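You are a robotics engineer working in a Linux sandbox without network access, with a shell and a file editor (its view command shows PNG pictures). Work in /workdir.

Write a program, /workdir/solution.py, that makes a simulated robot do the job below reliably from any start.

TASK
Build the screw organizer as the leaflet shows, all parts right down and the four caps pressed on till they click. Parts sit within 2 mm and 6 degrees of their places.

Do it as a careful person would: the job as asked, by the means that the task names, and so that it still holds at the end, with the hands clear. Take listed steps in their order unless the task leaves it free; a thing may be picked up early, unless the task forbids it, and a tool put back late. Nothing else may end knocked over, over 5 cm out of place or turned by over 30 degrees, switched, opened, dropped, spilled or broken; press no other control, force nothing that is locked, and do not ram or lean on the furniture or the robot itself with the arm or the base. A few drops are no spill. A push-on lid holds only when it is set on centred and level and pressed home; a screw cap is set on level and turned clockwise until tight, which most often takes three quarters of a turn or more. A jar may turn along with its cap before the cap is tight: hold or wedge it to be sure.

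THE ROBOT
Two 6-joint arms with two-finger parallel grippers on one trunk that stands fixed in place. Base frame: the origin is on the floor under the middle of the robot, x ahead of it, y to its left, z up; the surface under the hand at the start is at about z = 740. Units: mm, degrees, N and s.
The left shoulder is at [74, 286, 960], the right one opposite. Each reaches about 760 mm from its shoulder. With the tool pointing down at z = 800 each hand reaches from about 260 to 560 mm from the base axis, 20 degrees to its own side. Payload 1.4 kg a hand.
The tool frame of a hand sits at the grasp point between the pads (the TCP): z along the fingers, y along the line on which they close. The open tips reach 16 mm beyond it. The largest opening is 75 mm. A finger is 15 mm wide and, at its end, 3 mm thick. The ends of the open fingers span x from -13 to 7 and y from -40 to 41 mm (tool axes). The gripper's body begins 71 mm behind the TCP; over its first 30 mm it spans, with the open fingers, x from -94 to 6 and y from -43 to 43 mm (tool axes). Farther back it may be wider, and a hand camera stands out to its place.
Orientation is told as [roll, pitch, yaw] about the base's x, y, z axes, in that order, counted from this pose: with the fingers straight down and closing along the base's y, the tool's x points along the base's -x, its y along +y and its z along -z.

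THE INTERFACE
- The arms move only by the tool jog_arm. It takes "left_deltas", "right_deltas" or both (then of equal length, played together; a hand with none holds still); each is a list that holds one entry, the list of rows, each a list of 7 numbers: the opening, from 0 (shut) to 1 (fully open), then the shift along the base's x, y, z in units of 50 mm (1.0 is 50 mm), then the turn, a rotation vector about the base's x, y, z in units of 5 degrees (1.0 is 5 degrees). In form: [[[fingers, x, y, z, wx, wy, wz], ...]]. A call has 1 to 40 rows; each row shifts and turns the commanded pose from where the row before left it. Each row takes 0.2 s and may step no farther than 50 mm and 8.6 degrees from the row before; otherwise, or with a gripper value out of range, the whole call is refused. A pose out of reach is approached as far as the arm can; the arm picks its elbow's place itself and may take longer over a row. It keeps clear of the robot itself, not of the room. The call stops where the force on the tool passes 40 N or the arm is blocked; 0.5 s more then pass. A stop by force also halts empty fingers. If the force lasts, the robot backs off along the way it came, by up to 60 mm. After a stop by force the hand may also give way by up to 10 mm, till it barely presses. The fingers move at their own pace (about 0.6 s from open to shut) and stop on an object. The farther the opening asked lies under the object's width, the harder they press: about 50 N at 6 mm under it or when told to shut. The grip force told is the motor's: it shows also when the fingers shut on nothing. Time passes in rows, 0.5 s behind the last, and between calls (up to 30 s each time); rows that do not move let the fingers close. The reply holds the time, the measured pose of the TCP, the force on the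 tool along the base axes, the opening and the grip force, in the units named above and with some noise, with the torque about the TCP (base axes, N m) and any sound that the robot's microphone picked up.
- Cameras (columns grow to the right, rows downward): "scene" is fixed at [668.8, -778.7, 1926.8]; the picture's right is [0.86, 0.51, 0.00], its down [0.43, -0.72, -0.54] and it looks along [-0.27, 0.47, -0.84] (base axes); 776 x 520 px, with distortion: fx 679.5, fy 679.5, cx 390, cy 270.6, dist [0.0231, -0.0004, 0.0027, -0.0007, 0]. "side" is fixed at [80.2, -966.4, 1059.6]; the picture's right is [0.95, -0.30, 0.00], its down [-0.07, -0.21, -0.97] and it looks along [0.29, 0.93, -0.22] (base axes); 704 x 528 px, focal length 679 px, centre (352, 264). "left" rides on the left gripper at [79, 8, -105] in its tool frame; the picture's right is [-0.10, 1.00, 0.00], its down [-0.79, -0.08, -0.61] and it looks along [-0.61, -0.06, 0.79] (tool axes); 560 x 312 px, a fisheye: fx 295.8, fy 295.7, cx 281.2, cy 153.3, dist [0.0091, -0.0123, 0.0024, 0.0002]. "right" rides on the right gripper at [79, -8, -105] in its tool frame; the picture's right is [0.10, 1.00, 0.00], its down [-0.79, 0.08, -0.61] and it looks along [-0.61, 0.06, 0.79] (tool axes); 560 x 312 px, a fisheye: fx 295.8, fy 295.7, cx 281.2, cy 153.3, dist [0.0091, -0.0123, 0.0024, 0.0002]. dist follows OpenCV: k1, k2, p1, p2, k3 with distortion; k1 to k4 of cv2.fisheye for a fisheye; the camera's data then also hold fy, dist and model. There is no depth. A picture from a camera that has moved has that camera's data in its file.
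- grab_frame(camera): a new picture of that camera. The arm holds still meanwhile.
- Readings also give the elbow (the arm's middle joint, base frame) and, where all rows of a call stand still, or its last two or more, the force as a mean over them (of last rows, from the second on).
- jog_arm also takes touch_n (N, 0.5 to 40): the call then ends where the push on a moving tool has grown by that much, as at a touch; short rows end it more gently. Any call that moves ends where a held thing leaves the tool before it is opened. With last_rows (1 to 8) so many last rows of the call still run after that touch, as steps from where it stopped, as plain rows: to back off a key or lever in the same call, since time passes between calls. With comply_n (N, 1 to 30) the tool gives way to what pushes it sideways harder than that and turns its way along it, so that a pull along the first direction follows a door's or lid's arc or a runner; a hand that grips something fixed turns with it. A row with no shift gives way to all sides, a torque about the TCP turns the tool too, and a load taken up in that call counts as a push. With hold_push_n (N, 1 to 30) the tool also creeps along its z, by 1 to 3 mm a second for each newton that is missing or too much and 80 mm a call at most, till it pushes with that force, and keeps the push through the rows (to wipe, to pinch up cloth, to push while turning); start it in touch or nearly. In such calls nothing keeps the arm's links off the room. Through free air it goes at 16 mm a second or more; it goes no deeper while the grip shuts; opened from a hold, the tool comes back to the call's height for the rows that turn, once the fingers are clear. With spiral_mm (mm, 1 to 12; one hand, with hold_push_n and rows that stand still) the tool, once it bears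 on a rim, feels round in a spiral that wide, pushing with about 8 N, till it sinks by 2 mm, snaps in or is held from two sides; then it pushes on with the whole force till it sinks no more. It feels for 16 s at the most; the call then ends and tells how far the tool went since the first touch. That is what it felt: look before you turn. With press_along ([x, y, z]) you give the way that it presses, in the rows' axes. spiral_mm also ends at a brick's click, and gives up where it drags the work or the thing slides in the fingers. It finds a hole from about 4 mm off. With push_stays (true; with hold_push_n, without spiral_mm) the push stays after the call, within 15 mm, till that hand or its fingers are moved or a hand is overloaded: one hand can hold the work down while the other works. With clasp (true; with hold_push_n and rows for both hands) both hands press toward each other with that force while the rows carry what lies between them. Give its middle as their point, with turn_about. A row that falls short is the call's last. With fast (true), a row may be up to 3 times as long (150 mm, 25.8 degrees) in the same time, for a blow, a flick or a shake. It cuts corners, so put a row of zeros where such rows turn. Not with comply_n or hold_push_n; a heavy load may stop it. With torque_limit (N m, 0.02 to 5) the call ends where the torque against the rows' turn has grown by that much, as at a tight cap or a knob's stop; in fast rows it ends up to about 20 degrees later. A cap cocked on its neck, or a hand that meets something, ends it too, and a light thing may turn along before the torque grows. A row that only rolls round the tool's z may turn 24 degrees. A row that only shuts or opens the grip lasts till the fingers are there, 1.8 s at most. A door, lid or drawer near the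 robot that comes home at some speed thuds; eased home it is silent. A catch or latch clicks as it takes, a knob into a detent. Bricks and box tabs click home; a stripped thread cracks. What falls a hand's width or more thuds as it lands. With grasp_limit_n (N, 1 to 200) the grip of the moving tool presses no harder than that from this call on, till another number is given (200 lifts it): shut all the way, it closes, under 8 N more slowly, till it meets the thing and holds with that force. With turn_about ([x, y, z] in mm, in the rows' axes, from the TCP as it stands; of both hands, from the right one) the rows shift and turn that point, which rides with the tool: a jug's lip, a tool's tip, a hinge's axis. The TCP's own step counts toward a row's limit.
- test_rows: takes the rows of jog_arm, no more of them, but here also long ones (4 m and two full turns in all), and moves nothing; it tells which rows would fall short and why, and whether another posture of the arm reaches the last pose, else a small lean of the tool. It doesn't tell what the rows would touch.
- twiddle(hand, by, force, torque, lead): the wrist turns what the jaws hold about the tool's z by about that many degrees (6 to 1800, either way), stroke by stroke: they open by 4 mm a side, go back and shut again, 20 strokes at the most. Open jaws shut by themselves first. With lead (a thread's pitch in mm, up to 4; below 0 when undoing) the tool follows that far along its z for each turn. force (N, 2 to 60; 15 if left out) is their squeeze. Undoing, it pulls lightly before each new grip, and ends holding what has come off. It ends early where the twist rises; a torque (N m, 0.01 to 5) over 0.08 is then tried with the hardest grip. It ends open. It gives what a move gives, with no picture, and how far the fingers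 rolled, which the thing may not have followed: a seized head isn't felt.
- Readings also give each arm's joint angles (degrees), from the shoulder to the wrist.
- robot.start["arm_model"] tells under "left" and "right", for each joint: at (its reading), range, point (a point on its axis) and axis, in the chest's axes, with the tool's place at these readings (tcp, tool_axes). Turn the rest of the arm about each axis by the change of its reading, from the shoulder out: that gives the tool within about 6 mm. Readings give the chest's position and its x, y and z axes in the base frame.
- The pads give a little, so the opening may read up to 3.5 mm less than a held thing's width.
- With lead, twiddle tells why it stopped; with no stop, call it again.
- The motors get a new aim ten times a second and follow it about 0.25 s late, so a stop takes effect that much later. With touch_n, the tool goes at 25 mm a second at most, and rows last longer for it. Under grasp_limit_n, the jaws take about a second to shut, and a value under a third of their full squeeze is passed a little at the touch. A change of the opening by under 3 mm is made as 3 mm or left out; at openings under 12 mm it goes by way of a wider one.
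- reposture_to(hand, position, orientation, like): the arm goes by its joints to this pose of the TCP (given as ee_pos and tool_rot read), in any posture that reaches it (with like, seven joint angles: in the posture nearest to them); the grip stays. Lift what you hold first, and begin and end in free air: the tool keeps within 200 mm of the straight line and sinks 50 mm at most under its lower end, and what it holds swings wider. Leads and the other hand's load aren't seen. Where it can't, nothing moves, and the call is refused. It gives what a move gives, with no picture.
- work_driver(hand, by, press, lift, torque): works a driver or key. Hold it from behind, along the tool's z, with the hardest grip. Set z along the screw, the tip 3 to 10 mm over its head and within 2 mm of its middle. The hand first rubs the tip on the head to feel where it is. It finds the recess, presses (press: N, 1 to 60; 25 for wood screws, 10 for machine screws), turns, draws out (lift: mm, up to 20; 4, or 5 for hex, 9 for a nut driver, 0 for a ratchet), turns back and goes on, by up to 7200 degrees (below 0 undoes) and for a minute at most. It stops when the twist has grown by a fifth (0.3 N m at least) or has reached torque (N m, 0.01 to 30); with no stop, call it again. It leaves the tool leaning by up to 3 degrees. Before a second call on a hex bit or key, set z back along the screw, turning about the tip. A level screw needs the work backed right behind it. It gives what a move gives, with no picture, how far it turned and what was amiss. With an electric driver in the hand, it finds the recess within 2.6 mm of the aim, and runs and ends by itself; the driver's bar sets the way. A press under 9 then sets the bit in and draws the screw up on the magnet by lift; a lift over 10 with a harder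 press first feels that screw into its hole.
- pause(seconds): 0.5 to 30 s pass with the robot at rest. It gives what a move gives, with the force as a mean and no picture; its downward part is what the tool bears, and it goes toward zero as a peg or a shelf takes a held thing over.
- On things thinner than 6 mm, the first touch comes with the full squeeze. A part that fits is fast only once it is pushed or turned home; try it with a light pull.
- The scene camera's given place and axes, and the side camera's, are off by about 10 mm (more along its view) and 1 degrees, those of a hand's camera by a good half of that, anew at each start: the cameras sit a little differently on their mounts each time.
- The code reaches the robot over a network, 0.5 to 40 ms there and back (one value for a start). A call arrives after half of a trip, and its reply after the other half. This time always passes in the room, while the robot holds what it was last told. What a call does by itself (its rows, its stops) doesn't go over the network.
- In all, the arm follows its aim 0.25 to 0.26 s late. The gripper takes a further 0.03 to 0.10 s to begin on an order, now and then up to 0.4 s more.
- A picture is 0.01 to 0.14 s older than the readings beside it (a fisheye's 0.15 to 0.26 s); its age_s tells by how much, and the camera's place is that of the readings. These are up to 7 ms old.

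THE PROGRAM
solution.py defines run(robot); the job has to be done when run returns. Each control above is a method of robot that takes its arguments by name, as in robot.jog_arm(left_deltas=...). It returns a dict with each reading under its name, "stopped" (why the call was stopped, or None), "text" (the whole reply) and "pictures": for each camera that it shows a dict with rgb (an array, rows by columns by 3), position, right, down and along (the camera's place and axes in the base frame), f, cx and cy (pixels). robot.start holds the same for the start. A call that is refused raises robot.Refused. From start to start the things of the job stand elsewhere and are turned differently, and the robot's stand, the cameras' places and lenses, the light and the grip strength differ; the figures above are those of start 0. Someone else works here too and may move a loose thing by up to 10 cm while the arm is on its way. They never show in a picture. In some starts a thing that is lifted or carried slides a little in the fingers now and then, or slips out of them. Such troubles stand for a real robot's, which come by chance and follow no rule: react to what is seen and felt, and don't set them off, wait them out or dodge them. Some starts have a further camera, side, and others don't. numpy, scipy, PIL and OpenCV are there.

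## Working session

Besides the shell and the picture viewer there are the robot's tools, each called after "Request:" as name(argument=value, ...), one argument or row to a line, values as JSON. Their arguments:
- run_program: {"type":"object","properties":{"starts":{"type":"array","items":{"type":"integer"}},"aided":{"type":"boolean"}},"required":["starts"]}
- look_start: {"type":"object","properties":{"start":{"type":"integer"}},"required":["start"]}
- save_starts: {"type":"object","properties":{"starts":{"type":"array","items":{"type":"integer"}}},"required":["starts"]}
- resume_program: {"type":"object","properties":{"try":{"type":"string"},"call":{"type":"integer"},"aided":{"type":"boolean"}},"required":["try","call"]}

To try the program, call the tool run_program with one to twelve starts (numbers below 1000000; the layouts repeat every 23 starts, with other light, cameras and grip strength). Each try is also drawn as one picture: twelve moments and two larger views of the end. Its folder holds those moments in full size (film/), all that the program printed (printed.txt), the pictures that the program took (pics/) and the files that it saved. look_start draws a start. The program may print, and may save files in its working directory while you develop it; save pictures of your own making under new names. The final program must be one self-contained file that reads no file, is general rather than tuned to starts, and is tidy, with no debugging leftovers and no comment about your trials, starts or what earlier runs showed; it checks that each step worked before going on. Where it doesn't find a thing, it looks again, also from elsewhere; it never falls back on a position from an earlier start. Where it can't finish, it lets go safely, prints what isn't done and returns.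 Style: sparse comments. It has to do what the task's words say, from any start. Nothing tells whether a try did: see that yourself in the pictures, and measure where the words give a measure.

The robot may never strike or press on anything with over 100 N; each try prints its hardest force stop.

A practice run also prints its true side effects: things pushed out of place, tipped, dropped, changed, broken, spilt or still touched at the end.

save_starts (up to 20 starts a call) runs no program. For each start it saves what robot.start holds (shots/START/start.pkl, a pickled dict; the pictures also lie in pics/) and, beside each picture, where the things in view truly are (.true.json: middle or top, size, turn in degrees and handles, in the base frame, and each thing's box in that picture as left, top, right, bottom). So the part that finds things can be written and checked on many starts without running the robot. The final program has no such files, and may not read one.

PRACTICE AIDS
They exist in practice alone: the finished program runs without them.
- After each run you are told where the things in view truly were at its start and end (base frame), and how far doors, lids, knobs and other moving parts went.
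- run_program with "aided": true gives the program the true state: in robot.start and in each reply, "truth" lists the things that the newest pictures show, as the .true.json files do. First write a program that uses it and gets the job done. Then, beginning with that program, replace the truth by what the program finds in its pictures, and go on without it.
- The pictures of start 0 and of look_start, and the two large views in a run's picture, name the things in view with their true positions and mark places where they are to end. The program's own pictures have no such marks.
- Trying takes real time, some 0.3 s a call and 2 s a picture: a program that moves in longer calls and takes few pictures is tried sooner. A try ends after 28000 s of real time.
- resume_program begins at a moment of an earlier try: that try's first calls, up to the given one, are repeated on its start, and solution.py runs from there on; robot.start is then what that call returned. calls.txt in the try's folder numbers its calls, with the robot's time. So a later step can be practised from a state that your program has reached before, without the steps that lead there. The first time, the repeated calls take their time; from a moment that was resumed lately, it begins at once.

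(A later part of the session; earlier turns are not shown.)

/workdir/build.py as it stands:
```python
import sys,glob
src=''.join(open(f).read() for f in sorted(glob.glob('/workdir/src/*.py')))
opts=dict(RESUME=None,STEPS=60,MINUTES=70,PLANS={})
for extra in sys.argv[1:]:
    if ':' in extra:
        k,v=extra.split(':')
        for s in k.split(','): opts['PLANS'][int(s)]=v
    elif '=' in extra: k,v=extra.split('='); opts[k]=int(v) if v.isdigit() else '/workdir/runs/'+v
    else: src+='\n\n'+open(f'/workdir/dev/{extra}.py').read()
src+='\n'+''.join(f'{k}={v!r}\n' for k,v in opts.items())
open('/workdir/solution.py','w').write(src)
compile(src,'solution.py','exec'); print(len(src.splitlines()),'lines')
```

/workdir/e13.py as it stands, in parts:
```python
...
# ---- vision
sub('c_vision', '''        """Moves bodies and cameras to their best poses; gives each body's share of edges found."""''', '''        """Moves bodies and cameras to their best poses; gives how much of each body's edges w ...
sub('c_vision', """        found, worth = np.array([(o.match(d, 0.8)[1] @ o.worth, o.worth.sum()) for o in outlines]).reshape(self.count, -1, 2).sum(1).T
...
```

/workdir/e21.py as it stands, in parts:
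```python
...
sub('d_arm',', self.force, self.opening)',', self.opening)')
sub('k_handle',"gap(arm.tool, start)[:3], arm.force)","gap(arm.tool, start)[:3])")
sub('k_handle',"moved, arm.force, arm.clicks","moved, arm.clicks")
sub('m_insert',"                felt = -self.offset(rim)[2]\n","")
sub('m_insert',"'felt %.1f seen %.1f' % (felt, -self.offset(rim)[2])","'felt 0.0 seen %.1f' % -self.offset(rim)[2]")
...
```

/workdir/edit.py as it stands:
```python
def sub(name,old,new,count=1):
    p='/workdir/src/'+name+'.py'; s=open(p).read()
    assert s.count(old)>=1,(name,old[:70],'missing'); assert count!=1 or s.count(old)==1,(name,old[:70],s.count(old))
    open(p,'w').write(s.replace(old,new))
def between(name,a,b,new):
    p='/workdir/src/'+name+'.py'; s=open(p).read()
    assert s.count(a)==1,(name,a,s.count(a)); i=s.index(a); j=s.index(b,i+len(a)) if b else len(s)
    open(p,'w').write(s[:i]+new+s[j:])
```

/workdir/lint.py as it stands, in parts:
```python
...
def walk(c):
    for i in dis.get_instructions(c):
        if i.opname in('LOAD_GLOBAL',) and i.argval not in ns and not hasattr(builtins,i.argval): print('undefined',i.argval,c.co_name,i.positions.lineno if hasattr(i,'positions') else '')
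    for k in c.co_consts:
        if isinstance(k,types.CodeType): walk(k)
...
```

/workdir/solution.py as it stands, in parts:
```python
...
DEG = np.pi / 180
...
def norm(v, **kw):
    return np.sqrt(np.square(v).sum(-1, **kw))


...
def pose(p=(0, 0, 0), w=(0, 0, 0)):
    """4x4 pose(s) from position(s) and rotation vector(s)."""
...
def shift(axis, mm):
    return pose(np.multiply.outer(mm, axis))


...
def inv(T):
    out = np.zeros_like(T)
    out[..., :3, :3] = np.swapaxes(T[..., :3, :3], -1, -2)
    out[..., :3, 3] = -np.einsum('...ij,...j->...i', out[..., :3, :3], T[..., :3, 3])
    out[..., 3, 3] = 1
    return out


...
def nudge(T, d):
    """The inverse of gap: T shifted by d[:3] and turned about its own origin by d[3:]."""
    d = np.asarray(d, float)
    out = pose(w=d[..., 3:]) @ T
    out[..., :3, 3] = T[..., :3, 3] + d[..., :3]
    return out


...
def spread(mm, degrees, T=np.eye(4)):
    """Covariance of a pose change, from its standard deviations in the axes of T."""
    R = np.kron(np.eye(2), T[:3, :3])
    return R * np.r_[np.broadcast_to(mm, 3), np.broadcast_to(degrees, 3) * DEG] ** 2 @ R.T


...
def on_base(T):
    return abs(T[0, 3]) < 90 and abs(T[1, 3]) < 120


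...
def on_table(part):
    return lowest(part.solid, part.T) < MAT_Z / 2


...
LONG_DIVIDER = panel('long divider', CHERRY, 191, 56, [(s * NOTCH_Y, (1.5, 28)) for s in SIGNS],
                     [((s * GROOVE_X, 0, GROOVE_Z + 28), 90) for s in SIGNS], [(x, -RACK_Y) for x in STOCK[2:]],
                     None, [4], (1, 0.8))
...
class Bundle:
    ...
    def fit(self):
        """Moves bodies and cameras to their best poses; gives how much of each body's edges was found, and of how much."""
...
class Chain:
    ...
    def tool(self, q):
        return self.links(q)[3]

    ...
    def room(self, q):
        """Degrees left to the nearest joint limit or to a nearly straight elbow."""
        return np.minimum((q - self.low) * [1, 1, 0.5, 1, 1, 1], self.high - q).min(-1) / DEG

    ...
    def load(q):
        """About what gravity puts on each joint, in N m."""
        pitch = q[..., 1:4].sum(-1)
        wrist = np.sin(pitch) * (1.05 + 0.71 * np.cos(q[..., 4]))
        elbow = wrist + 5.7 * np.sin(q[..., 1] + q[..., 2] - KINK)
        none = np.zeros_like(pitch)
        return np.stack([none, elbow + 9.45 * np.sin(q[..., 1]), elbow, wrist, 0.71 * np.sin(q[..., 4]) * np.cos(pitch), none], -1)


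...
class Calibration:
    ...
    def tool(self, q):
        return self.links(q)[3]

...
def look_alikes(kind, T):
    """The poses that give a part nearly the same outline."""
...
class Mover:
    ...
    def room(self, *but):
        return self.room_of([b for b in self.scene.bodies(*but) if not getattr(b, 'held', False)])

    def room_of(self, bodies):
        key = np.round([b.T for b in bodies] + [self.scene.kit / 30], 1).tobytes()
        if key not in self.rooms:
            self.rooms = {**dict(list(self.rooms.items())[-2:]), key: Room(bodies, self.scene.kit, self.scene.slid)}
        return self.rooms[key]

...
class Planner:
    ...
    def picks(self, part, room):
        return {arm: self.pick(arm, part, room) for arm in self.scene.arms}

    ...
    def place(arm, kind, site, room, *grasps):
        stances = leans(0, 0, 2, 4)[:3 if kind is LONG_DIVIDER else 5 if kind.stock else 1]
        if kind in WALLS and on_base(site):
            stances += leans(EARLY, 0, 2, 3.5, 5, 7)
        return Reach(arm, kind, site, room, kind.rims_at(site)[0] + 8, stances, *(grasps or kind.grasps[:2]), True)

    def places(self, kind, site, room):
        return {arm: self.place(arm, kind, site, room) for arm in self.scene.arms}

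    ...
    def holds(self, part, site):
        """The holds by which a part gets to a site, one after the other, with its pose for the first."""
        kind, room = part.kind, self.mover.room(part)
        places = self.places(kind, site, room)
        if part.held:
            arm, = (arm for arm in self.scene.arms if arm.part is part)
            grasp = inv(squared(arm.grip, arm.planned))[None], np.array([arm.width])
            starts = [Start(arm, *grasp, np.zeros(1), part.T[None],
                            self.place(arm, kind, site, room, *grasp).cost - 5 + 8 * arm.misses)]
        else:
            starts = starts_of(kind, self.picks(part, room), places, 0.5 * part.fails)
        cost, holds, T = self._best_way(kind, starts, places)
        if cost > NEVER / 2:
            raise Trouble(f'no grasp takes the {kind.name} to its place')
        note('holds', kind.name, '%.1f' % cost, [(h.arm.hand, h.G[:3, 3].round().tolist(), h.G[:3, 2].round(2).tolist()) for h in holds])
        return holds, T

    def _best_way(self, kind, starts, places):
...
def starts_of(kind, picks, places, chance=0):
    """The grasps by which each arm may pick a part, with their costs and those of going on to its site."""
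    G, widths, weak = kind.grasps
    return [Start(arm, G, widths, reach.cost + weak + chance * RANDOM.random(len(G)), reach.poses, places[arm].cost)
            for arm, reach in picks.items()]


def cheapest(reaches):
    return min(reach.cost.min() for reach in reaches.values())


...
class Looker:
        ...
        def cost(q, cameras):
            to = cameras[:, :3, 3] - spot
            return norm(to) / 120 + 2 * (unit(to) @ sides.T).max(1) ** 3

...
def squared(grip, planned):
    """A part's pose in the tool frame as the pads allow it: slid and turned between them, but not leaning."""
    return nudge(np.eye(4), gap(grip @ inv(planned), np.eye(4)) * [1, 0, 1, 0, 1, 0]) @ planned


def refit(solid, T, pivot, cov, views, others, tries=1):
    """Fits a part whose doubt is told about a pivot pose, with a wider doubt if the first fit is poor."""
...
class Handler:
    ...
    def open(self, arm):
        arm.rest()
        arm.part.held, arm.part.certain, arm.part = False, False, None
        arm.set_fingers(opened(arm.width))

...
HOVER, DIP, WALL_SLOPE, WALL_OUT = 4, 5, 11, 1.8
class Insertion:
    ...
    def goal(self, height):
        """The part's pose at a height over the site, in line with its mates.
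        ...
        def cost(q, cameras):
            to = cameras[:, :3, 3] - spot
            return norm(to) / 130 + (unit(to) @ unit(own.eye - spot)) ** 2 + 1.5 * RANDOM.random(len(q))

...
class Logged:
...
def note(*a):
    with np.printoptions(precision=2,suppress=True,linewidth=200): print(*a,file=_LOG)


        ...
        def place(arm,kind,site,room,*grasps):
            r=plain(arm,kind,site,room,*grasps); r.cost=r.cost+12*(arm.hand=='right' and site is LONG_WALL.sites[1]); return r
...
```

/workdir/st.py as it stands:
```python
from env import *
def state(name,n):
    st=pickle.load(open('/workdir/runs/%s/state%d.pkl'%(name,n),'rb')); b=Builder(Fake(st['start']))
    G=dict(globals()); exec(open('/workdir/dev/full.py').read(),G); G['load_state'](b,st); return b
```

```bash
cd /workdir; cat > final.py <<'E'
"""builds solution.py without the dev notes"""
import ast,glob
src=''.join(open(f).read() for f in sorted(glob.glob('/workdir/src/*.py')))
lines=src.split('\n'); drop=set()
def isnote(n): return isinstance(n,ast.Expr) and isinstance(n.value,ast.Call) and getattr(n.value.func,'id','')=='note'
for n in ast.walk(ast.parse(src)):
    if isnote(n) or isinstance(n,ast.If) and not n.orelse and all(map(isnote,n.body)): drop|=set(range(n.lineno-1,n.end_lineno))
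out='\n'.join(l for k,l in enumerate(lines) if k not in drop)
assert 'note(' not in out
compile(out,'solution.py','exec'); open('/workdir/solution.py','w').write(out)
print(len(out.splitlines()),'lines; longest',max(map(len,out.splitlines())),'; over 130:',sum(len(l)>130 for l in out.splitlines()))
# unused locals
for f in ast.walk(ast.parse(out)):
    if isinstance(f,ast.FunctionDef):
        st={n.id for n in ast.walk(f) if isinstance(n,ast.Name) and isinstance(n.ctx,ast.Store)}|{a.arg for a in f.args.args}
        ld={n.id for n in ast.walk(f) if isinstance(n,ast.Name) and isinstance(n.ctx,ast.Load)}
        if st-ld-{'_','self'}: print('unused in',f.name,st-ld-{'_','self'})
E
python final.py; python lint.py; awk 'length>130{print FILENAME": "FNR": "length}' solution.py; grep -n "#" solution.py | cut -c1-140; grep -n "\.flat\b\|print(" solution.py
```

```text
2803 lines; longest 142 ; over 130: 11
unused in _shown {'row'}
unused in cost {'q'}
attrs never stored ['G', 'HALF', 'Refused', 'SPOTS', 'equations', 'grab_frame', 'jog_arm', 'neighbors', 'onward', 'reposture_to', 'setter', 'simplices', 'start', 'suppress', 'widths']
attrs never read ['flat']
solution.py: 591: 131
solution.py: 763: 135
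solution.py: 836: 131
solution.py: 1919: 133
solution.py: 2026: 142
solution.py: 2045: 131
solution.py: 2227: 131
solution.py: 2359: 136
solution.py: 2366: 131
solution.py: 2451: 131
solution.py: 2631: 142
25:# ---------------------------------------------------------------- poses
112:# ---------------------------------------------------------------- solids
269:# ---------------------------------------------------------------- the gripper, in its tool frame
300:# ---------------------------------------------------------------- the kit
448:# ---------------------------------------------------------------- pictures
452:# Log red over green, log green over blue and log green of each material, against those of lit pine.
559:# ---------------------------------------------------------------- fitting models to picture edges
781:# ---------------------------------------------------------------- arm kinematics
930:# ---------------------------------------------------------------- driving one arm
1184:# ---------------------------------------------------------------- what is where
1371:# ---------------------------------------------------------------- finding loose parts
1543:# ---------------------------------------------------------------- moving without touching anything
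1753:# ---------------------------------------------------------------- choosing grasps
2064:# ---------------------------------------------------------------- looking round
2175:# ---------------------------------------------------------------- taking, passing and letting go
2348:# ---------------------------------------------------------------- setting a part in
2588:# ---------------------------------------------------------------- the job
1821:                costs[-1].flat = extra + hand_costs(arm, tools, widths, opened(widths, lean), room, top - height, aiming)
2776:                print('Trying again:', trouble)
2792:                print('Withdrawing:', trouble)
2801:        print('Not in place:', ', '.join(f'{count} x {name}' for name, count in left.items()))
2803:        print('The organizer is built.')
```

```bash
cd /workdir; sed -n 1184,1542p solution.py; sed -n 2064,2174p solution.py
```

```text
# ---------------------------------------------------------------- what is where

def match_kit(view, bodies, yaws, reach):
    """Slides a drawing of the kit over the picture as laid onto the table. Gives the score and the kit's offset."""
    step, weights, start = 5, np.array([3, 2, 0.6]), view.T
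    sizes = np.array([135, 435])
    best = -1, np.eye(4)
    for yaw in yaws:
        view.T = turn(Z, -yaw) @ start
        xs, ys = (np.arange(-n, n + 1, step) for n in sizes)
        material = Hits(bodies, view.eye, unit(grid(xs, ys, [20]) - view.eye)).material
        drawing = np.float32(LIT[np.where(material == UNKNOWN, TABLE, material)] * weights).reshape(len(xs), -1, 3)
        xs, ys = (np.arange(-n, n + 1, step) for n in sizes + reach)
        pixels = view.project(grid(xs, ys, [20]))
        seen = view.shows(pixels) & (Hits(view.blockers, view.eye, unit(grid(xs, ys, [20]) - view.eye)).body < 0)
        laid = np.clip(view.tint(pixels), -1.2, 1.2) * weights
        laid, seen = np.float32(laid * seen[:, None]).reshape(len(xs), -1, 3), np.float32(seen).reshape(len(xs), -1)

        def total(a, b):
            return cv2.matchTemplate(a, np.ascontiguousarray(b), cv2.TM_CCORR)

        ones = np.ones(drawing.shape[:2], np.float32)
        n = total(seen, ones) + 1
        a = np.stack([total(np.ascontiguousarray(laid[..., c]), ones) for c in range(3)], -1)
        b = np.stack([total(seen, drawing[..., c]) for c in range(3)], -1)
        score = (total(laid, drawing) - (a * b).sum(-1) / n) / np.sqrt(
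            (total((laid ** 2).sum(-1), ones) - (a * a).sum(-1) / n + 50)
            * (total(seen, (drawing ** 2).sum(-1)) - (b * b).sum(-1) / n + 50))
        i, j = np.unravel_index(score.argmax(), score.shape)
        if score[i, j] > best[0]:
            best = score[i, j], turn(Z, yaw) @ pose([i * step - reach, j * step - reach, 0])
    view.T = start
    return best


class Trouble(Exception):
    """A step did not work."""


class Stopped(Trouble):
    """The robot cut a move short."""


class Scene:
    """The arms, the parts and the cameras, all placed in the kit's frame."""

    def __init__(self, robot):
        self.robot = robot
        self.arms = [Arm(robot, hand) for hand in ('left', 'right')]
        self.arms[0].other, self.arms[1].other = self.arms[::-1]
        self.parts = [Part(kind, T) for kind in ORDER for T in kind.stock or [None] * len(kind.sites)]
        self.mounts, self.placed_at, self.slid = {}, {}, np.eye(4)

    @property
    def kit(self):
        """The kit's pose in the robot's base frame, as a hand's readings would tell it."""
        arm = self.arms[0]
        T, q = inv(arm.model.stand), parked(arm)
        return nudge(T, gap(arm.chain.tool(q), T @ arm.model.tool(q)) * [1, 1, 1, 0, 0, 0])

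    @property
    def clicks(self):
        return sum(arm.clicks for arm in self.arms)

    @property
    def done(self):
        return sum(part.home for part in self.parts)

    @property
    def loose(self):
        return [p for p in self.parts if p.T is not None and p.site is None and not p.held]

    @property
    def unseen_top(self):
        """How high a post may stand anywhere, while one is not clearly found."""
        vague = [p for p in self.parts if p.kind is POST and (p.T is None or p in self.loose and p.quality < 0.55)]
        return MAT_Z + 70 if vague else 0

    def bodies(self, *but):
        return KIT + [p for p in self.parts if p.T is not None and p not in but]

    def _landmarks(self):
        """What a camera is placed by, and what may hide it."""
        loose = [p for p in self.parts if p.T is not None and not (p.home or p.kind.stock and p.certain and not p.fails)]
        return self.bodies(*loose), loose

    def _grab(self, name):
        view = View(self.robot.grab_frame(camera=name)['pictures'][name])
        view.name = name
        return view

    def _put(self, view, T):
        view.T = T
        view.blockers = self.arms[0].bodies() + self.arms[1].bodies()

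    def find_kit(self):
        """Finds the kit in the fixed cameras' pictures, and those cameras by the kit."""
        marks, _ = self._landmarks()
        for name in ('scene', 'side'):
            if name not in self.robot.start['pictures'] or name in self.mounts:
                continue
            view = self._grab(name)
            kit = self.arms[0].model.kit
            self._put(view, inv(kit) @ view.told)
            score, offset = match_kit(view, marks, range(-30, 31, 5), 80 if self.mounts else 350)
            view.T = inv(offset) @ view.T
            view.tune(marks)
            L = lever(np.zeros(3), view.eye)
            cov = L @ spread(6, (1, 1, 2.5)) @ L.T + spread((10, 10, 15), 0.05)
            if fit_camera(view, view.T, cov, marks, [], (14, 6, 3, 2), 600).quality > 0.42 and score > 0.4:
                if not self.mounts:
                    self.arms[0].model.kit = self.arms[1].model.kit = kit @ offset
                self.mounts[name] = view.T
        return bool(self.mounts)

    def follow_kit(self):
        """Looks whether the kit has slid on the table, and if so tells all places anew."""
        (name, mount), (marks, loose) = next(iter(self.mounts.items())), self._landmarks()
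        view, = self.shoot(name)
        L, ends = lever(np.zeros(3), view.eye), grid(span(115), span(415), [0])
        cov = L @ spread((4, 4, 0.05), (0.01, 0.01, 0.6)) @ L.T + spread(0.01, 0.001)
        fit = fit_camera(view, mount, cov, marks, loose, (6, 3, 2))
        if fit.quality < 0.55:
            view.T = mount
            start = inv(match_kit(view, marks, range(-15, 16, 3), 110)[1]) @ mount
            fit = max(fit, fit_camera(view, start, cov * 2, marks, loose, (10, 5, 3, 2), 300), key=lambda fit: fit.score)
        d = gap(mount @ inv(fit.T), np.eye(4)) * [1, 1, 0, 0, 0, 1]
        offset = pose(d[:3], d[3:])
        if fit.quality > 0.42 and norm(move(offset, ends) - ends).max() > 2:
            self.mounts = {name: inv(offset) @ T for name, T in self.mounts.items()}
            self.slid, self.placed_at = self.slid @ offset, {}
            for part in self.parts:
                if part.T is not None and on_table(part):
                    part.T, part.views = inv(offset) @ part.T, []
            for arm in self.arms:
                arm.model.slide(offset)
                arm.take(arm.read)

    def shoot(self, *cameras):
        """New pictures from hands or named fixed cameras, each with its camera placed."""
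        views = [self._grab(getattr(camera, 'hand', camera)) for camera in cameras]
        for camera, view in zip(cameras, views):
            if isinstance(camera, Arm):
                self._place(camera, view)
            else:
                self._put(view, self.mounts[camera])
                view.tune(self.bodies())
        return views

    def _place(self, arm, view):
        model, (marks, loose) = arm.model, self._landmarks()
        moved = abs(arm.read - self.placed_at.get(arm, np.inf)).max() > 0.01 * DEG
        view.T = arm.tool @ model.mount()
        if moved and arm.part is None:
            self._fit_fingers(arm, view)
        T, cov, J = model.predict(lambda x: model.links(arm.q, x)[3] @ model.mount(x))
        self._put(view, T)
        view.tune(marks + loose)
        doubt = view.doubt(cov)
        starts = [(T, doubt)]
        if doubt > 10:
            starts += [(inv(match_kit(view, marks, range(-6, 7, 3), 60)[1]) @ T, 8), (T, doubt / 2)]
        view.fit = max((fit_camera(view, T, cov, marks, loose, *stages_for(pixels), start) for start, pixels in starts),
                       key=lambda fit: fit.score)
        view.placed = view.fit.quality > 0.45 and view.fit.count > 20 * min(doubt, 10)
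        if view.placed:
            view.T, view.cov = view.fit.T, view.fit.cov
            if moved:
                model.update(T, cov, J, view.fit)
            self.placed_at[arm] = arm.read
            arm.take(arm.read)
            view.tune(marks + loose)
        else:
            view.T, view.cov = T, cov

    def _fit_fingers(self, arm, view):
        """Refines the camera's place on the hand by the fingers' outline."""
        T, cov, J = arm.model.predict(lambda x: view.T @ inv(arm.model.mount(x)))
        doubt = np.sqrt(np.trace(cov[:3, :3])) * 1.5
        if doubt > 0.6 and abs(arm.opening - arm.asked) < 2:
            cov = cov + spread(0.5, 0.3)
            fit = fit_bodies(lambda T: gripper(T, min(arm.asked, 74.4), FINGER_SEEN)[:2], T, cov, [view], self.bodies(),
                             *stages_for(doubt + 1))
            if fit.quality > 0.5:
                arm.model.update(T, cov, J, fit)


# ---------------------------------------------------------------- finding loose parts

class Evidence:
    """How much each spot of some pictures speaks for a material where the known bodies show none of it."""

    def __init__(self, views, bodies, material):
        self.views, self.maps = views, []
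        trust = np.array([2, 2, 2, 0.4, 0.4, 0.5, 1.2])
        trust[material] = 0
        for view in views:
            xs, ys = (np.arange(0.5, n, 2) for n in view.size)
            pixels = grid(ys, xs)[:, ::-1]
            hits, odds = view.hits(bodies, pixels), view.odds(pixels)
            wanted, expected = odds[:, material], odds[np.arange(len(odds)), hits.material]
            ratio = np.clip(np.log((wanted + 0.01) / (0.85 * expected + 0.15 * (1 - wanted) + 0.01)), -2, 2)
            ratio, depth, most = (np.float32(a).reshape(len(ys), -1) for a in (ratio, hits.depth, trust[hits.material]))
            self.maps.append((np.minimum(ratio, cv2.erode(most, np.ones((3, 3)))), cv2.erode(depth, np.ones((2, 2)))))

    def _read(self, k, points):
        view, (ratio, depth) = self.views[k], self.maps[k]
        pixels = view.project(points)
        to = view.eye - points
        seen = view.shows(pixels) & (sample(depth, pixels / 2 - 0.25) > norm(to) - 5)
        return sample(ratio, pixels / 2 - 0.25) * seen, seen, to

    def at(self, points):
        """The mean over the pictures that show each point, less where they are few."""
        values, seen, _ = zip(*(self._read(k, points) for k in range(len(self.views))))
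        return np.sum(values, 0) / (np.sum(seen, 0) + 1)

    def over(self, solid, poses, count=120):
        """The sum over the solid's outline at each pose, in square centimetres."""
        points, areas = solid.patches(count)
        points, areas = move(poses, points), areas @ np.swapaxes(poses[:, :3, :3], 1, 2)
        total = np.zeros(len(poses))
        for k, view in enumerate(self.views):
            if view.shows(view.project(poses[:1, :3, 3]), -40)[0]:
                value, _, to = self._read(k, points)
                total += (value * np.maximum((areas * unit(to)).sum(-1), 0)).sum(1) * (1 if view.fisheye else 0.5)
        return total / 100 + 2 * np.minimum(lowest(solid, poses) + 1, 0)

    def likely(self, kind, spot, reach):
        """The best standing pose and the best other one for a part near a spot, where these are any good, with their sums."""
        def stands(T):
            return abs(T[..., 2, 2]) > 0.9

        flocks = [(guesses(kind, spot, reach), standing) for standing in (True, False) * 2]
        found = sorted((climb(lambda poses: self.over(kind.solid, poses), poses[stands(poses) == standing], 4, 12)
                        for poses, standing in flocks), key=lambda option: option[1])
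        return {stands(T): (T, value) for T, value in found if value > max(4, 0.8 * found[-1][1])}.values()


def climb(score, poses, mm, degrees, rounds=9, keep=12, brood=14):
    """Random local search from the best of some poses."""
    values = score(poses)
    for size in np.geomspace(1, 0.15, rounds):
        best = np.argsort(-values)[:keep]
        steps = RANDOM.normal(size=(len(best) * brood, 6)) * np.repeat([mm, degrees * DEG], 3) * size
        young = nudge(np.repeat(poses[best], brood, 0), steps * (RANDOM.random(steps.shape) < 0.6))
        poses, values = np.concatenate([poses[best], young]), np.r_[values[best], score(young)]
    return poses[values.argmax()], values.max()


def guesses(kind, spot, reach, n=900):
    """Poses in which a part may rest near a spot: on one of its sides, or leaning any way."""
    sides = np.concatenate([turn(X, (0, 0, 90, 180, 270)), turn(Y, (90, 270))])
    poses = turn(Z, RANDOM.uniform(0, 360, n)) @ sides[RANDOM.integers(len(sides), size=n)]
    poses[::3] = pose(w=RANDOM.normal(size=(n, 3))[::3] * 0.5) @ poses[::3]
    poses[:, 2, 3] = RANDOM.choice([0, 0, MAT_Z, MAT_Z, 18, BASE_Z], n) - lowest(kind.solid, poses)
    poses[:, :2, 3] = spot[:2] + RANDOM.normal(size=(n, 2)) * reach
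    return poses


def look_alikes(kind, T):
    """The poses that give a part nearly the same outline."""
    flips = np.array([np.eye(4), turn(X, 180)])
    if kind is CAP:
        rests = np.concatenate([flips, turn(Z, np.arange(0, 360, 60)) @ turn(X, CAP_TIPPED)])
        return np.concatenate([T @ flips, pose(T[:3, 3]) @ rests])
    if kind is POST:
        return T @ products(np.array([*flips, shift(Z, 12) @ flips[1], shift(Z, 8)]), turn(Z, (0, 90, 180, 270)))
    return T @ flips


def seeing(views, kind, T, count=6):
    """The pictures that show most of a part."""
    def gain(view):
        pixels = view.project(move(T, kind.solid.patches(30)[0]))
        return (view.shows(pixels) & (view.hits([], pixels).body < 0)).sum() * view.f[0] / norm(T[:3, 3] - view.eye)

    gains = np.array([gain(view) for view in views])
    return [views[k] for k in np.argsort(-gains)[:count] if gains[k] > 0.15 * gains.max()] or views[:1]


def levelled(T, degrees):
    """The pose with its most upright axis set upright, if that takes less than so many degrees."""
    k = abs(T[2, :3]).argmax()
    w = np.cross(T[:3, k] * np.sign(T[2, k]), Z)
    return nudge(T, np.r_[0, 0, 0, w]) if norm(w) < degrees * DEG else None


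def fit_resting(kind, T, views, others, mm, degrees):
    """Fits a part that lies still, and takes it as level where it nearly is."""
    near = min(norm(T[:3, 3] - view.eye) / view.f[0] for view in views)
    fit = fit_part(kind.solid, T, spread(mm, degrees), views, others, *stages_for(mm / near))
    level = levelled(fit.T, 10 if kind is CAP else 4)
    if level is not None:
        flat = fit_part(kind.solid, level, spread(1.2, (0.2, 0.2, 2)), views, others, (5, 3, 2.5))
        if flat.score > fit.score - 0.04 * fit.count:
            return flat
    return fit


def overlaps(kind, T, others):
    core = move(T, 0.6 * kind.solid.patches(30)[0])
    return any(body.solid.holds(move(inv(body.T), core)).mean() > 0.15 for body in others)


def identify(kind, T, views, others, room):
    """The best fit among the look-alikes of a pose; its lead is by how much it beats any that lies otherwise."""
    views, fits = seeing(views, kind, T), []
    for _ in range(2):
        for U in look_alikes(kind, T):
            U = shift(Z, max(-lowest(kind.solid, U), 0)) @ U
            fit = fit_resting(kind, U, views, others, 1.5, 8 if kind is CAP else 5)
            floating = room.above(move(fit.T, kind.solid.skin(4)), 2)
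            fit.score -= 0.02 * fit.count * np.clip(max(floating, -lowest(kind.solid, fit.T)) - 2, 0, 8)
            if overlaps(kind, fit.T, others):
                fit.score, fit.quality = -fit.count, 0
            fits.append(fit)
        best = max(fits, key=lambda fit: fit.score)
        T = best.T
        if not 0.45 < best.quality < 0.75:
            break
    rivals = [fit.score for fit in fits if apart(fit.T @ kind.twins, best.T)[1].min() > 22]
    best.lead = best.score - max(rivals, default=-np.inf)
    return best


def search(scene, views, missing, room):
    """Looks all over the table for parts of one material; gives those it finds their poses, the clear ones first."""
    def name(kind, fit):
        part = next((part for part in missing if part.T is None and part.kind is kind), None)
        if part is not None and not overlaps(kind, fit.T, scene.bodies()):
            part.settle(fit, views)

    xs, ys = np.arange(-230, 290, 4), np.arange(-440, 441, 4)
    spots, unclear = grid(xs, ys, (5, 17, 30, 50)), []
    evidence = Evidence(views, scene.bodies(), missing[0].kind.material)
    heat = cv2.GaussianBlur(evidence.at(spots).reshape(len(xs), len(ys), -1), (0, 0), 1.3).ravel()
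    for _ in range(len(missing) + 8):
        k, options = heat.argmax(), []
        kinds = [kind for kind in ORDER if any(part.T is None and part.kind is kind for part in missing)]
        if not kinds or heat[k] < 0.35:
            break
        for kind in kinds:
            for T, value in evidence.likely(kind, spots[k], kind.solid.radius / 3):
                fit = identify(kind, T, views, scene.bodies(), room)
                options.append((fit.score + 0.3 * value, kind, fit))
        if options:
            merit, kind, fit = max(options, key=lambda option: option[0])
            if fit.quality > 0.62 and fit.count > 80:
                name(kind, fit)
                heat[kind.solid.holds(move(inv(fit.T), spots), 14)] = 0
                continue
            if fit.quality > 0.35:
                unclear.append((merit, kind, fit))
        heat[norm(spots[:, :2] - spots[k, :2]) < 15] = 0
    for _, kind, fit in sorted(unclear, key=lambda option: -option[0]):
        name(kind, fit)


# ---------------------------------------------------------------- looking round

class Looker:
    """Takes the hand cameras to where they see what is not yet known well enough."""

    SPOTS = grid(np.arange(-190, 191, 31.6), np.arange(-420, 421, 30), [25])

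    def __init__(self, scene, mover):
        self.scene, self.mover = scene, mover

    def _clear(self, arm, cameras, points):
        """For each camera pose, how well it shows each point: 0 if out of view or behind the hand."""
        lens = arm.lens
        pixels = grid(*[np.arange(4, n, 8) for n in lens.size[::-1]])[:, ::-1]
        lens.T = shift(Z, 1000) @ arm.model.mount()
        mask = Hits(gripper(shift(Z, 1000), arm.opening, FINGER_SEEN), lens.eye, lens.rays(pixels)).body < 0
        mask = cv2.erode(np.float32(mask).reshape(-1, len(range(4, lens.size[0], 8))), np.ones((3, 3)))
        pixels = lens.project(points, cameras)
        sharp = np.minimum(300 / norm(points - cameras[:, None, :3, 3]), 1.1) ** 2
        return sample(mask, pixels / 8 - 0.5) * lens.shows(pixels, 15) * sharp

    def _shown(self, arm, cameras):
        shown = self._clear(arm, cameras, self.SPOTS)
        for row, eye in zip(shown, cameras[:, :3, 3]):
            row *= Hits(self.scene.bodies(), eye, unit(self.SPOTS - eye)).depth > norm(self.SPOTS - eye) - 15
        return shown

    def sweep(self, arm, need, count):
        """Pictures that cover the arm's side of the table; need tells how much each spot still wants one."""
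        views, own = [], np.clip(self.SPOTS[:, 1] * arm.side / 100 + 0.8, 0.1, 1)
        for _ in range(count):
            want = need * own
            options = [self.mover.vantages(arm, self.SPOTS[k], (230, 400), (40, 90), lambda q, cameras: RANDOM.random(len(q)), 10)
                       for k in RANDOM.choice(len(want), 5, p=want ** 2 / (want @ want))]
            q, cameras = (np.concatenate(column) for column in zip(*options))
            if not len(q):
                continue
            shown = self._shown(arm, cameras)
            kit = self._clear(arm, cameras, grid((-100, 0, 100), np.arange(-350, 351, 70), [20])).sum(1)
            k = np.argmax(shown @ want * np.minimum(kit / 8, 1) / (4 + norm(q - arm.q)))
            self.mover.go(arm, q[k])
            view, = self.scene.shoot(arm)
            if view.placed:
                views.append(view)
                need *= 1 - 0.6 * shown[k]
                arm.asked = 0
        return views

    def find_missing(self, count=4):
        """Sweeps the table, most of all beside the kit, until every part is found."""
        scene, views, need = self.scene, [], np.where(abs(self.SPOTS[:, 0]) > 115, 1, 0.6)
        for _ in range(4):
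            for arm in scene.arms:
                if arm.part is None:
                    views += self.sweep(arm, need, count)
                    self.mover.park(arm)
            views += scene.shoot(*scene.mounts)
            for material in (WALNUT, CHERRY, PINE):
                missing = [part for part in scene.parts if part.T is None and part.kind.material == material]
                if missing:
                    search(scene, views, missing, self.mover.room())
            for part in scene.parts:
                if part.T is not None and not part.certain:
                    self.inspect(part)
            if all(part.T is not None for part in scene.parts):
                return
            count = 2

    def close_up(self, part, earlier):
        """A picture of a part from nearby and from a new side, by whichever free hand gets the better one."""
        spot, options = move(part.T, part.solid.centre), []
        points = move(part.T, part.solid.patches(30)[0])
        sides = unit(np.array([view.eye for view in earlier if view.fisheye] + [spot + Z]) - spot)

        def cost(q, cameras):
            to = cameras[:, :3, 3] - spot
            return norm(to) / 120 + 2 * (unit(to) @ sides.T).max(1) ** 3

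        for arm in self.scene.arms:
            if arm.part is None:
                q, cameras = self.mover.vantages(arm, spot, (170 + part.solid.radius / 2, 380), (25, 75), cost, 25,
                                                 self.mover.cloud(arm.other, parked(arm.other)))
                for posture, price, eye in zip(q, cost(q, cameras), cameras[:, :3, 3]):
                    hits = Hits(self.scene.bodies(part), eye, unit(points - eye))
                    options.append((price + 4 * np.mean(hits.depth < norm(points - eye) - 2), arm, posture))
        if not options:
            return []
        _, arm, posture = min(options, key=lambda option: option[0])
        self.mover.go(arm, posture)
        return [view for view in self.scene.shoot(arm) if view.placed]

    def inspect(self, part):
        """Looks closer until it is clear how a part lies; forgets it if it is not there."""
        fresh = []
        for _ in range(4):
            fresh += self.close_up(part, fresh + part.views[:1])
            if not fresh:
                continue
            views, kind = seeing(list(dict.fromkeys(fresh + part.views)), part.kind, part.T), part.kind
            others = self.scene.bodies(*[p for p in self.scene.parts if not (p.certain or p.held) or p is part])
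            evidence = Evidence(views, others, kind.material)
            poses = [part.T] + [T for T, _ in evidence.likely(kind, part.T[:3, 3], 8 if part.quality > 0.55 else 14)]
            fit = max((identify(kind, T, views, others, self.mover.room(part)) for T in poses), key=lambda fit: fit.score)
            part.settle(fit, views)
            if part.certain:
                return
        if not fresh or fit.quality < (0.4 if part.kind.stock else max(0.6 - 0.07 * part.fails, 0.4)):
            part.T = None
            part.fails += 1
```

```bash
cd /workdir; awk 'length>130{print FNR": "$0}' solution.py; grep -n "def _shown" -A16 solution.py
```

```text
591:         alike = (material[0] == material[1]) & (soft | ((normal[0] * normal[1]).sum(1) > 0.7) & (norm(colour[1] - colour[0]) < 20))
763:                                  for body, pivot, T in zip(self.bodies, self.pivots, self.expected)] + [np.zeros(6)] * len(self.views))
836:         return np.stack([none, elbow + 9.45 * np.sin(q[..., 1]), elbow, wrist, 0.71 * np.sin(q[..., 4]) * np.cos(pitch), none], -1)
1919:                 cost[i, j], guessed[i, j] = min(self._best_way(kind, starts_of(kind, later[i], places[j]), places[j])[0], 100), False
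2026:                 if (later > 6 or in_the_way) and cheapest(self.picks(cap, self.mover.room(cap))) < (20 if in_the_way else min(later - 2, 20)):
2045:         ends = (tools, self.mover.room()), (pose(1.3 * step) @ tools, self.mover.room_of(list(filter(on_table, self.scene.loose))))
2227:             swung = refit(part.solid, nudge(T, np.r_[0, 0, 0, arm.tool[:3, 1] * angle * DEG]), arm.tool, 4 * cov, views, others, 2)
2359:         reach = planner.place(arm, self.kind, site, self.mover.room(), inv(squared(arm.grip, arm.planned))[None], np.array([arm.width]))
2366:         self.near = self.mates or [p for p in self.scene.parts if p.kind is self.kind is LONG_DIVIDER and p.home and on_base(site)]
2451:         poses = [shift(Z, HOVER) @ T] + [self.goal(h) for h in (self.release or -self.kind.press, self.release, self.rims[0] + 40)]
2631:             rival = max((refit(part.solid, T, T, spread(0.7, 1), views, others) for T in look_alikes(kind, fit.T)), key=lambda fit: fit.score)
2085:    def _shown(self, arm, cameras):
2086-        shown = self._clear(arm, cameras, self.SPOTS)
2087-        for row, eye in zip(shown, cameras[:, :3, 3]):
2088-            row *= Hits(self.scene.bodies(), eye, unit(self.SPOTS - eye)).depth > norm(self.SPOTS - eye) - 15
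2089-        return shown
2090-
2091-    def sweep(self, arm, need, count):
2092-        """Pictures that cover the arm's side of the table; need tells how much each spot still wants one."""
2093-        views, own = [], np.clip(self.SPOTS[:, 1] * arm.side / 100 + 0.8, 0.1, 1)
2094-        for _ in range(count):
2095-            want = need * own
2096-            options = [self.mover.vantages(arm, self.SPOTS[k], (230, 400), (40, 90), lambda q, cameras: RANDOM.random(len(q)), 10)
2097-                       for k in RANDOM.choice(len(want), 5, p=want ** 2 / (want @ want))]
2098-            q, cameras = (np.concatenate(column) for column in zip(*options))
2099-            if not len(q):
2100-                continue
2101-            shown = self._shown(arm, cameras)
```

```bash
cd /workdir; sed -n 586,592p solution.py; sed -n 759,764p solution.py; cat > e22.py <<'E'
from edit import *
sub('c_vision',"""        alike = (material[0] == material[1]) & (soft | ((normal[0] * normal[1]).sum(1) > 0.7) & (norm(colour[1] - colour[0]) < 20))
""","""        alike = (material[0] == material[1]) & (
            soft | ((normal[0] * normal[1]).sum(1) > 0.7) & (norm(colour[1] - colour[0]) < 20))
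""")
sub('c_vision',"""self.pivots, self.expected)] + [np.zeros(6)] * len(self.views))""","""self.pivots, self.expected)]
                                + [np.zeros(6)] * len(self.views))""")
sub('d_arm',"""        none = np.zeros_like(pitch)
        return np.stack([none, elbow + 9.45 * np.sin(q[..., 1]), elbow, wrist, 0.71 * np.sin(q[..., 4]) * np.cos(pitch), none], -1)
""","""        lean, none = 0.71 * np.sin(q[..., 4]) * np.cos(pitch), np.zeros_like(pitch)
        return np.stack([none, elbow + 9.45 * np.sin(q[..., 1]), elbow, wrist, lean, none], -1)
""")
sub('h_plan',"""                cost[i, j], guessed[i, j] = min(self._best_way(kind, starts_of(kind, later[i], places[j]), places[j])[0], 100), False
""","""                price, _, _ = self._best_way(kind, starts_of(kind, later[i], places[j]), places[j])
                cost[i, j], guessed[i, j] = min(price, 100), False
""")
sub('h_plan',"""                if (later > 6 or in_the_way) and cheapest(self.picks(cap, self.mover.room(cap))) < (20 if in_the_way else min(later - 2, 20)):
""","""                worth = 20 if in_the_way else min(later - 2, 20)
                if (later > 6 or in_the_way) and cheapest(self.picks(cap, self.mover.room(cap))) < worth:
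""")
sub('h_plan',"""        ends = (tools, self.mover.room()), (pose(1.3 * step) @ tools, self.mover.room_of(list(filter(on_table, self.scene.loose))))
""","""        left_behind = [part for part in self.scene.loose if on_table(part)]
        ends = (tools, self.mover.room()), (pose(1.3 * step) @ tools, self.mover.room_of(left_behind))
""")
sub('k_handle',"""            swung = refit(part.solid, nudge(T, np.r_[0, 0, 0, arm.tool[:3, 1] * angle * DEG]), arm.tool, 4 * cov, views, others, 2)
""","""            guess = nudge(T, np.r_[0, 0, 0, arm.tool[:3, 1] * angle * DEG])
            swung = refit(part.solid, guess, arm.tool, 4 * cov, views, others, 2)
""")
sub('m_insert',"""        reach = planner.place(arm, self.kind, site, self.mover.room(), inv(squared(arm.grip, arm.planned))[None], np.array([arm.width]))
""","""        reach = planner.place(arm, self.kind, site, self.mover.room(), *grasp_of(arm))
""")
sub('h_plan',"""            grasp = inv(squared(arm.grip, arm.planned))[None], np.array([arm.width])
""","""            grasp = grasp_of(arm)
""")
sub('h_plan',"""def cheapest(reaches):""",'''def grasp_of(arm):
    """The grasp by which an arm holds its part, as a list of one, and its width."""
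    return inv(squared(arm.grip, arm.planned))[None], np.array([arm.width])


def cheapest(reaches):''')
sub('m_insert',"""        self.near = self.mates or [p for p in self.scene.parts if p.kind is self.kind is LONG_DIVIDER and p.home and on_base(site)]
""","""        self.near = self.mates or [p for p in self.scene.parts
                                   if p.kind is self.kind is LONG_DIVIDER and p.home and on_base(site)]
""")
sub('m_insert',"""        poses = [shift(Z, HOVER) @ T] + [self.goal(h) for h in (self.release or -self.kind.press, self.release, self.rims[0] + 40)]
""","""        heights = self.release or -self.kind.press, self.release, self.rims[0] + 40
        poses = [shift(Z, HOVER) @ T, *map(self.goal, heights)]
""")
sub('p_main',"""            rival = max((refit(part.solid, T, T, spread(0.7, 1), views, others) for T in look_alikes(kind, fit.T)), key=lambda fit: fit.score)
""","""            rival = max((refit(part.solid, T, T, spread(0.7, 1), views, others) for T in look_alikes(kind, fit.T)),
                        key=lambda fit: fit.score)
""")
E
PYTHONPATH=. python e22.py; python final.py; python lint.py; grep -n "np.zeros(6)\] \* len" -B3 solution.py; python build.py log full MINUTES=130; cp solution.py runs/sol028.py; cp -r src old/src_run028; python t106.py 7 181:562 2>&1 | tail -3
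```

```text
        distance = norm(P - view.eye)
        slack = 0.5 + 5 * distance / view.f[0]
        own = ((abs(depth - distance) < slack) | (abs(off_face).reshape(2, -1) < 0.05)) & (body == owner)
        black = bodies[0].solid.adds[0].material == BLACK
        keep = own.any(0) & (own | (depth > distance - slack)).all(0) & ((material == BLACK).sum(0) == black)
        alike = (material[0] == material[1]) & (soft | ((normal[0] * normal[1]).sum(1) > 0.7) & (norm(colour[1] - colour[0]) < 20))
        keep &= ~(own.all(0) & alike)

    def fit(self):
        """Moves bodies and cameras to their best poses; gives how much of each body's edges was found, and of how much."""
        wanted = np.concatenate([np.linalg.solve(lever(pivot, body.T[:3, 3]), gap(T, body.T))
                                 for body, pivot, T in zip(self.bodies, self.pivots, self.expected)] + [np.zeros(6)] * len(self.views))
        for reach in (4, 2.5):
2817 lines; longest 130 ; over 130: 0
unused in _shown {'row'}
unused in cost {'q'}
attrs never stored ['G', 'HALF', 'Refused', 'SPOTS', 'equations', 'grab_frame', 'jog_arm', 'neighbors', 'onward', 'reposture_to', 'setter', 'simplices', 'start', 'suppress', 'widths']
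attrs never read ['flat']
762-        """Moves bodies and cameras to their best poses; gives how much of each body's edges was found, and of how much."""
763-        wanted = np.concatenate([np.linalg.solve(lever(pivot, body.T[:3, 3]), gap(T, body.T))
764-                                 for body, pivot, T in zip(self.bodies, self.pivots, self.expected)]
765:                                + [np.zeros(6)] * len(self.views))
2940 lines
## 181 7 kit [ 506. -209.  734.]  | l [42.  -3.5] 6.8+1.7 bend 36 x89 z21 t-83 | r [42. -5.] 15.4+0.5 bend 28 x-48 z-21 t0  picks [{'l': 0.6, 'r': 3.2}, {'l': 6.2, 'r': 21.6}]
```

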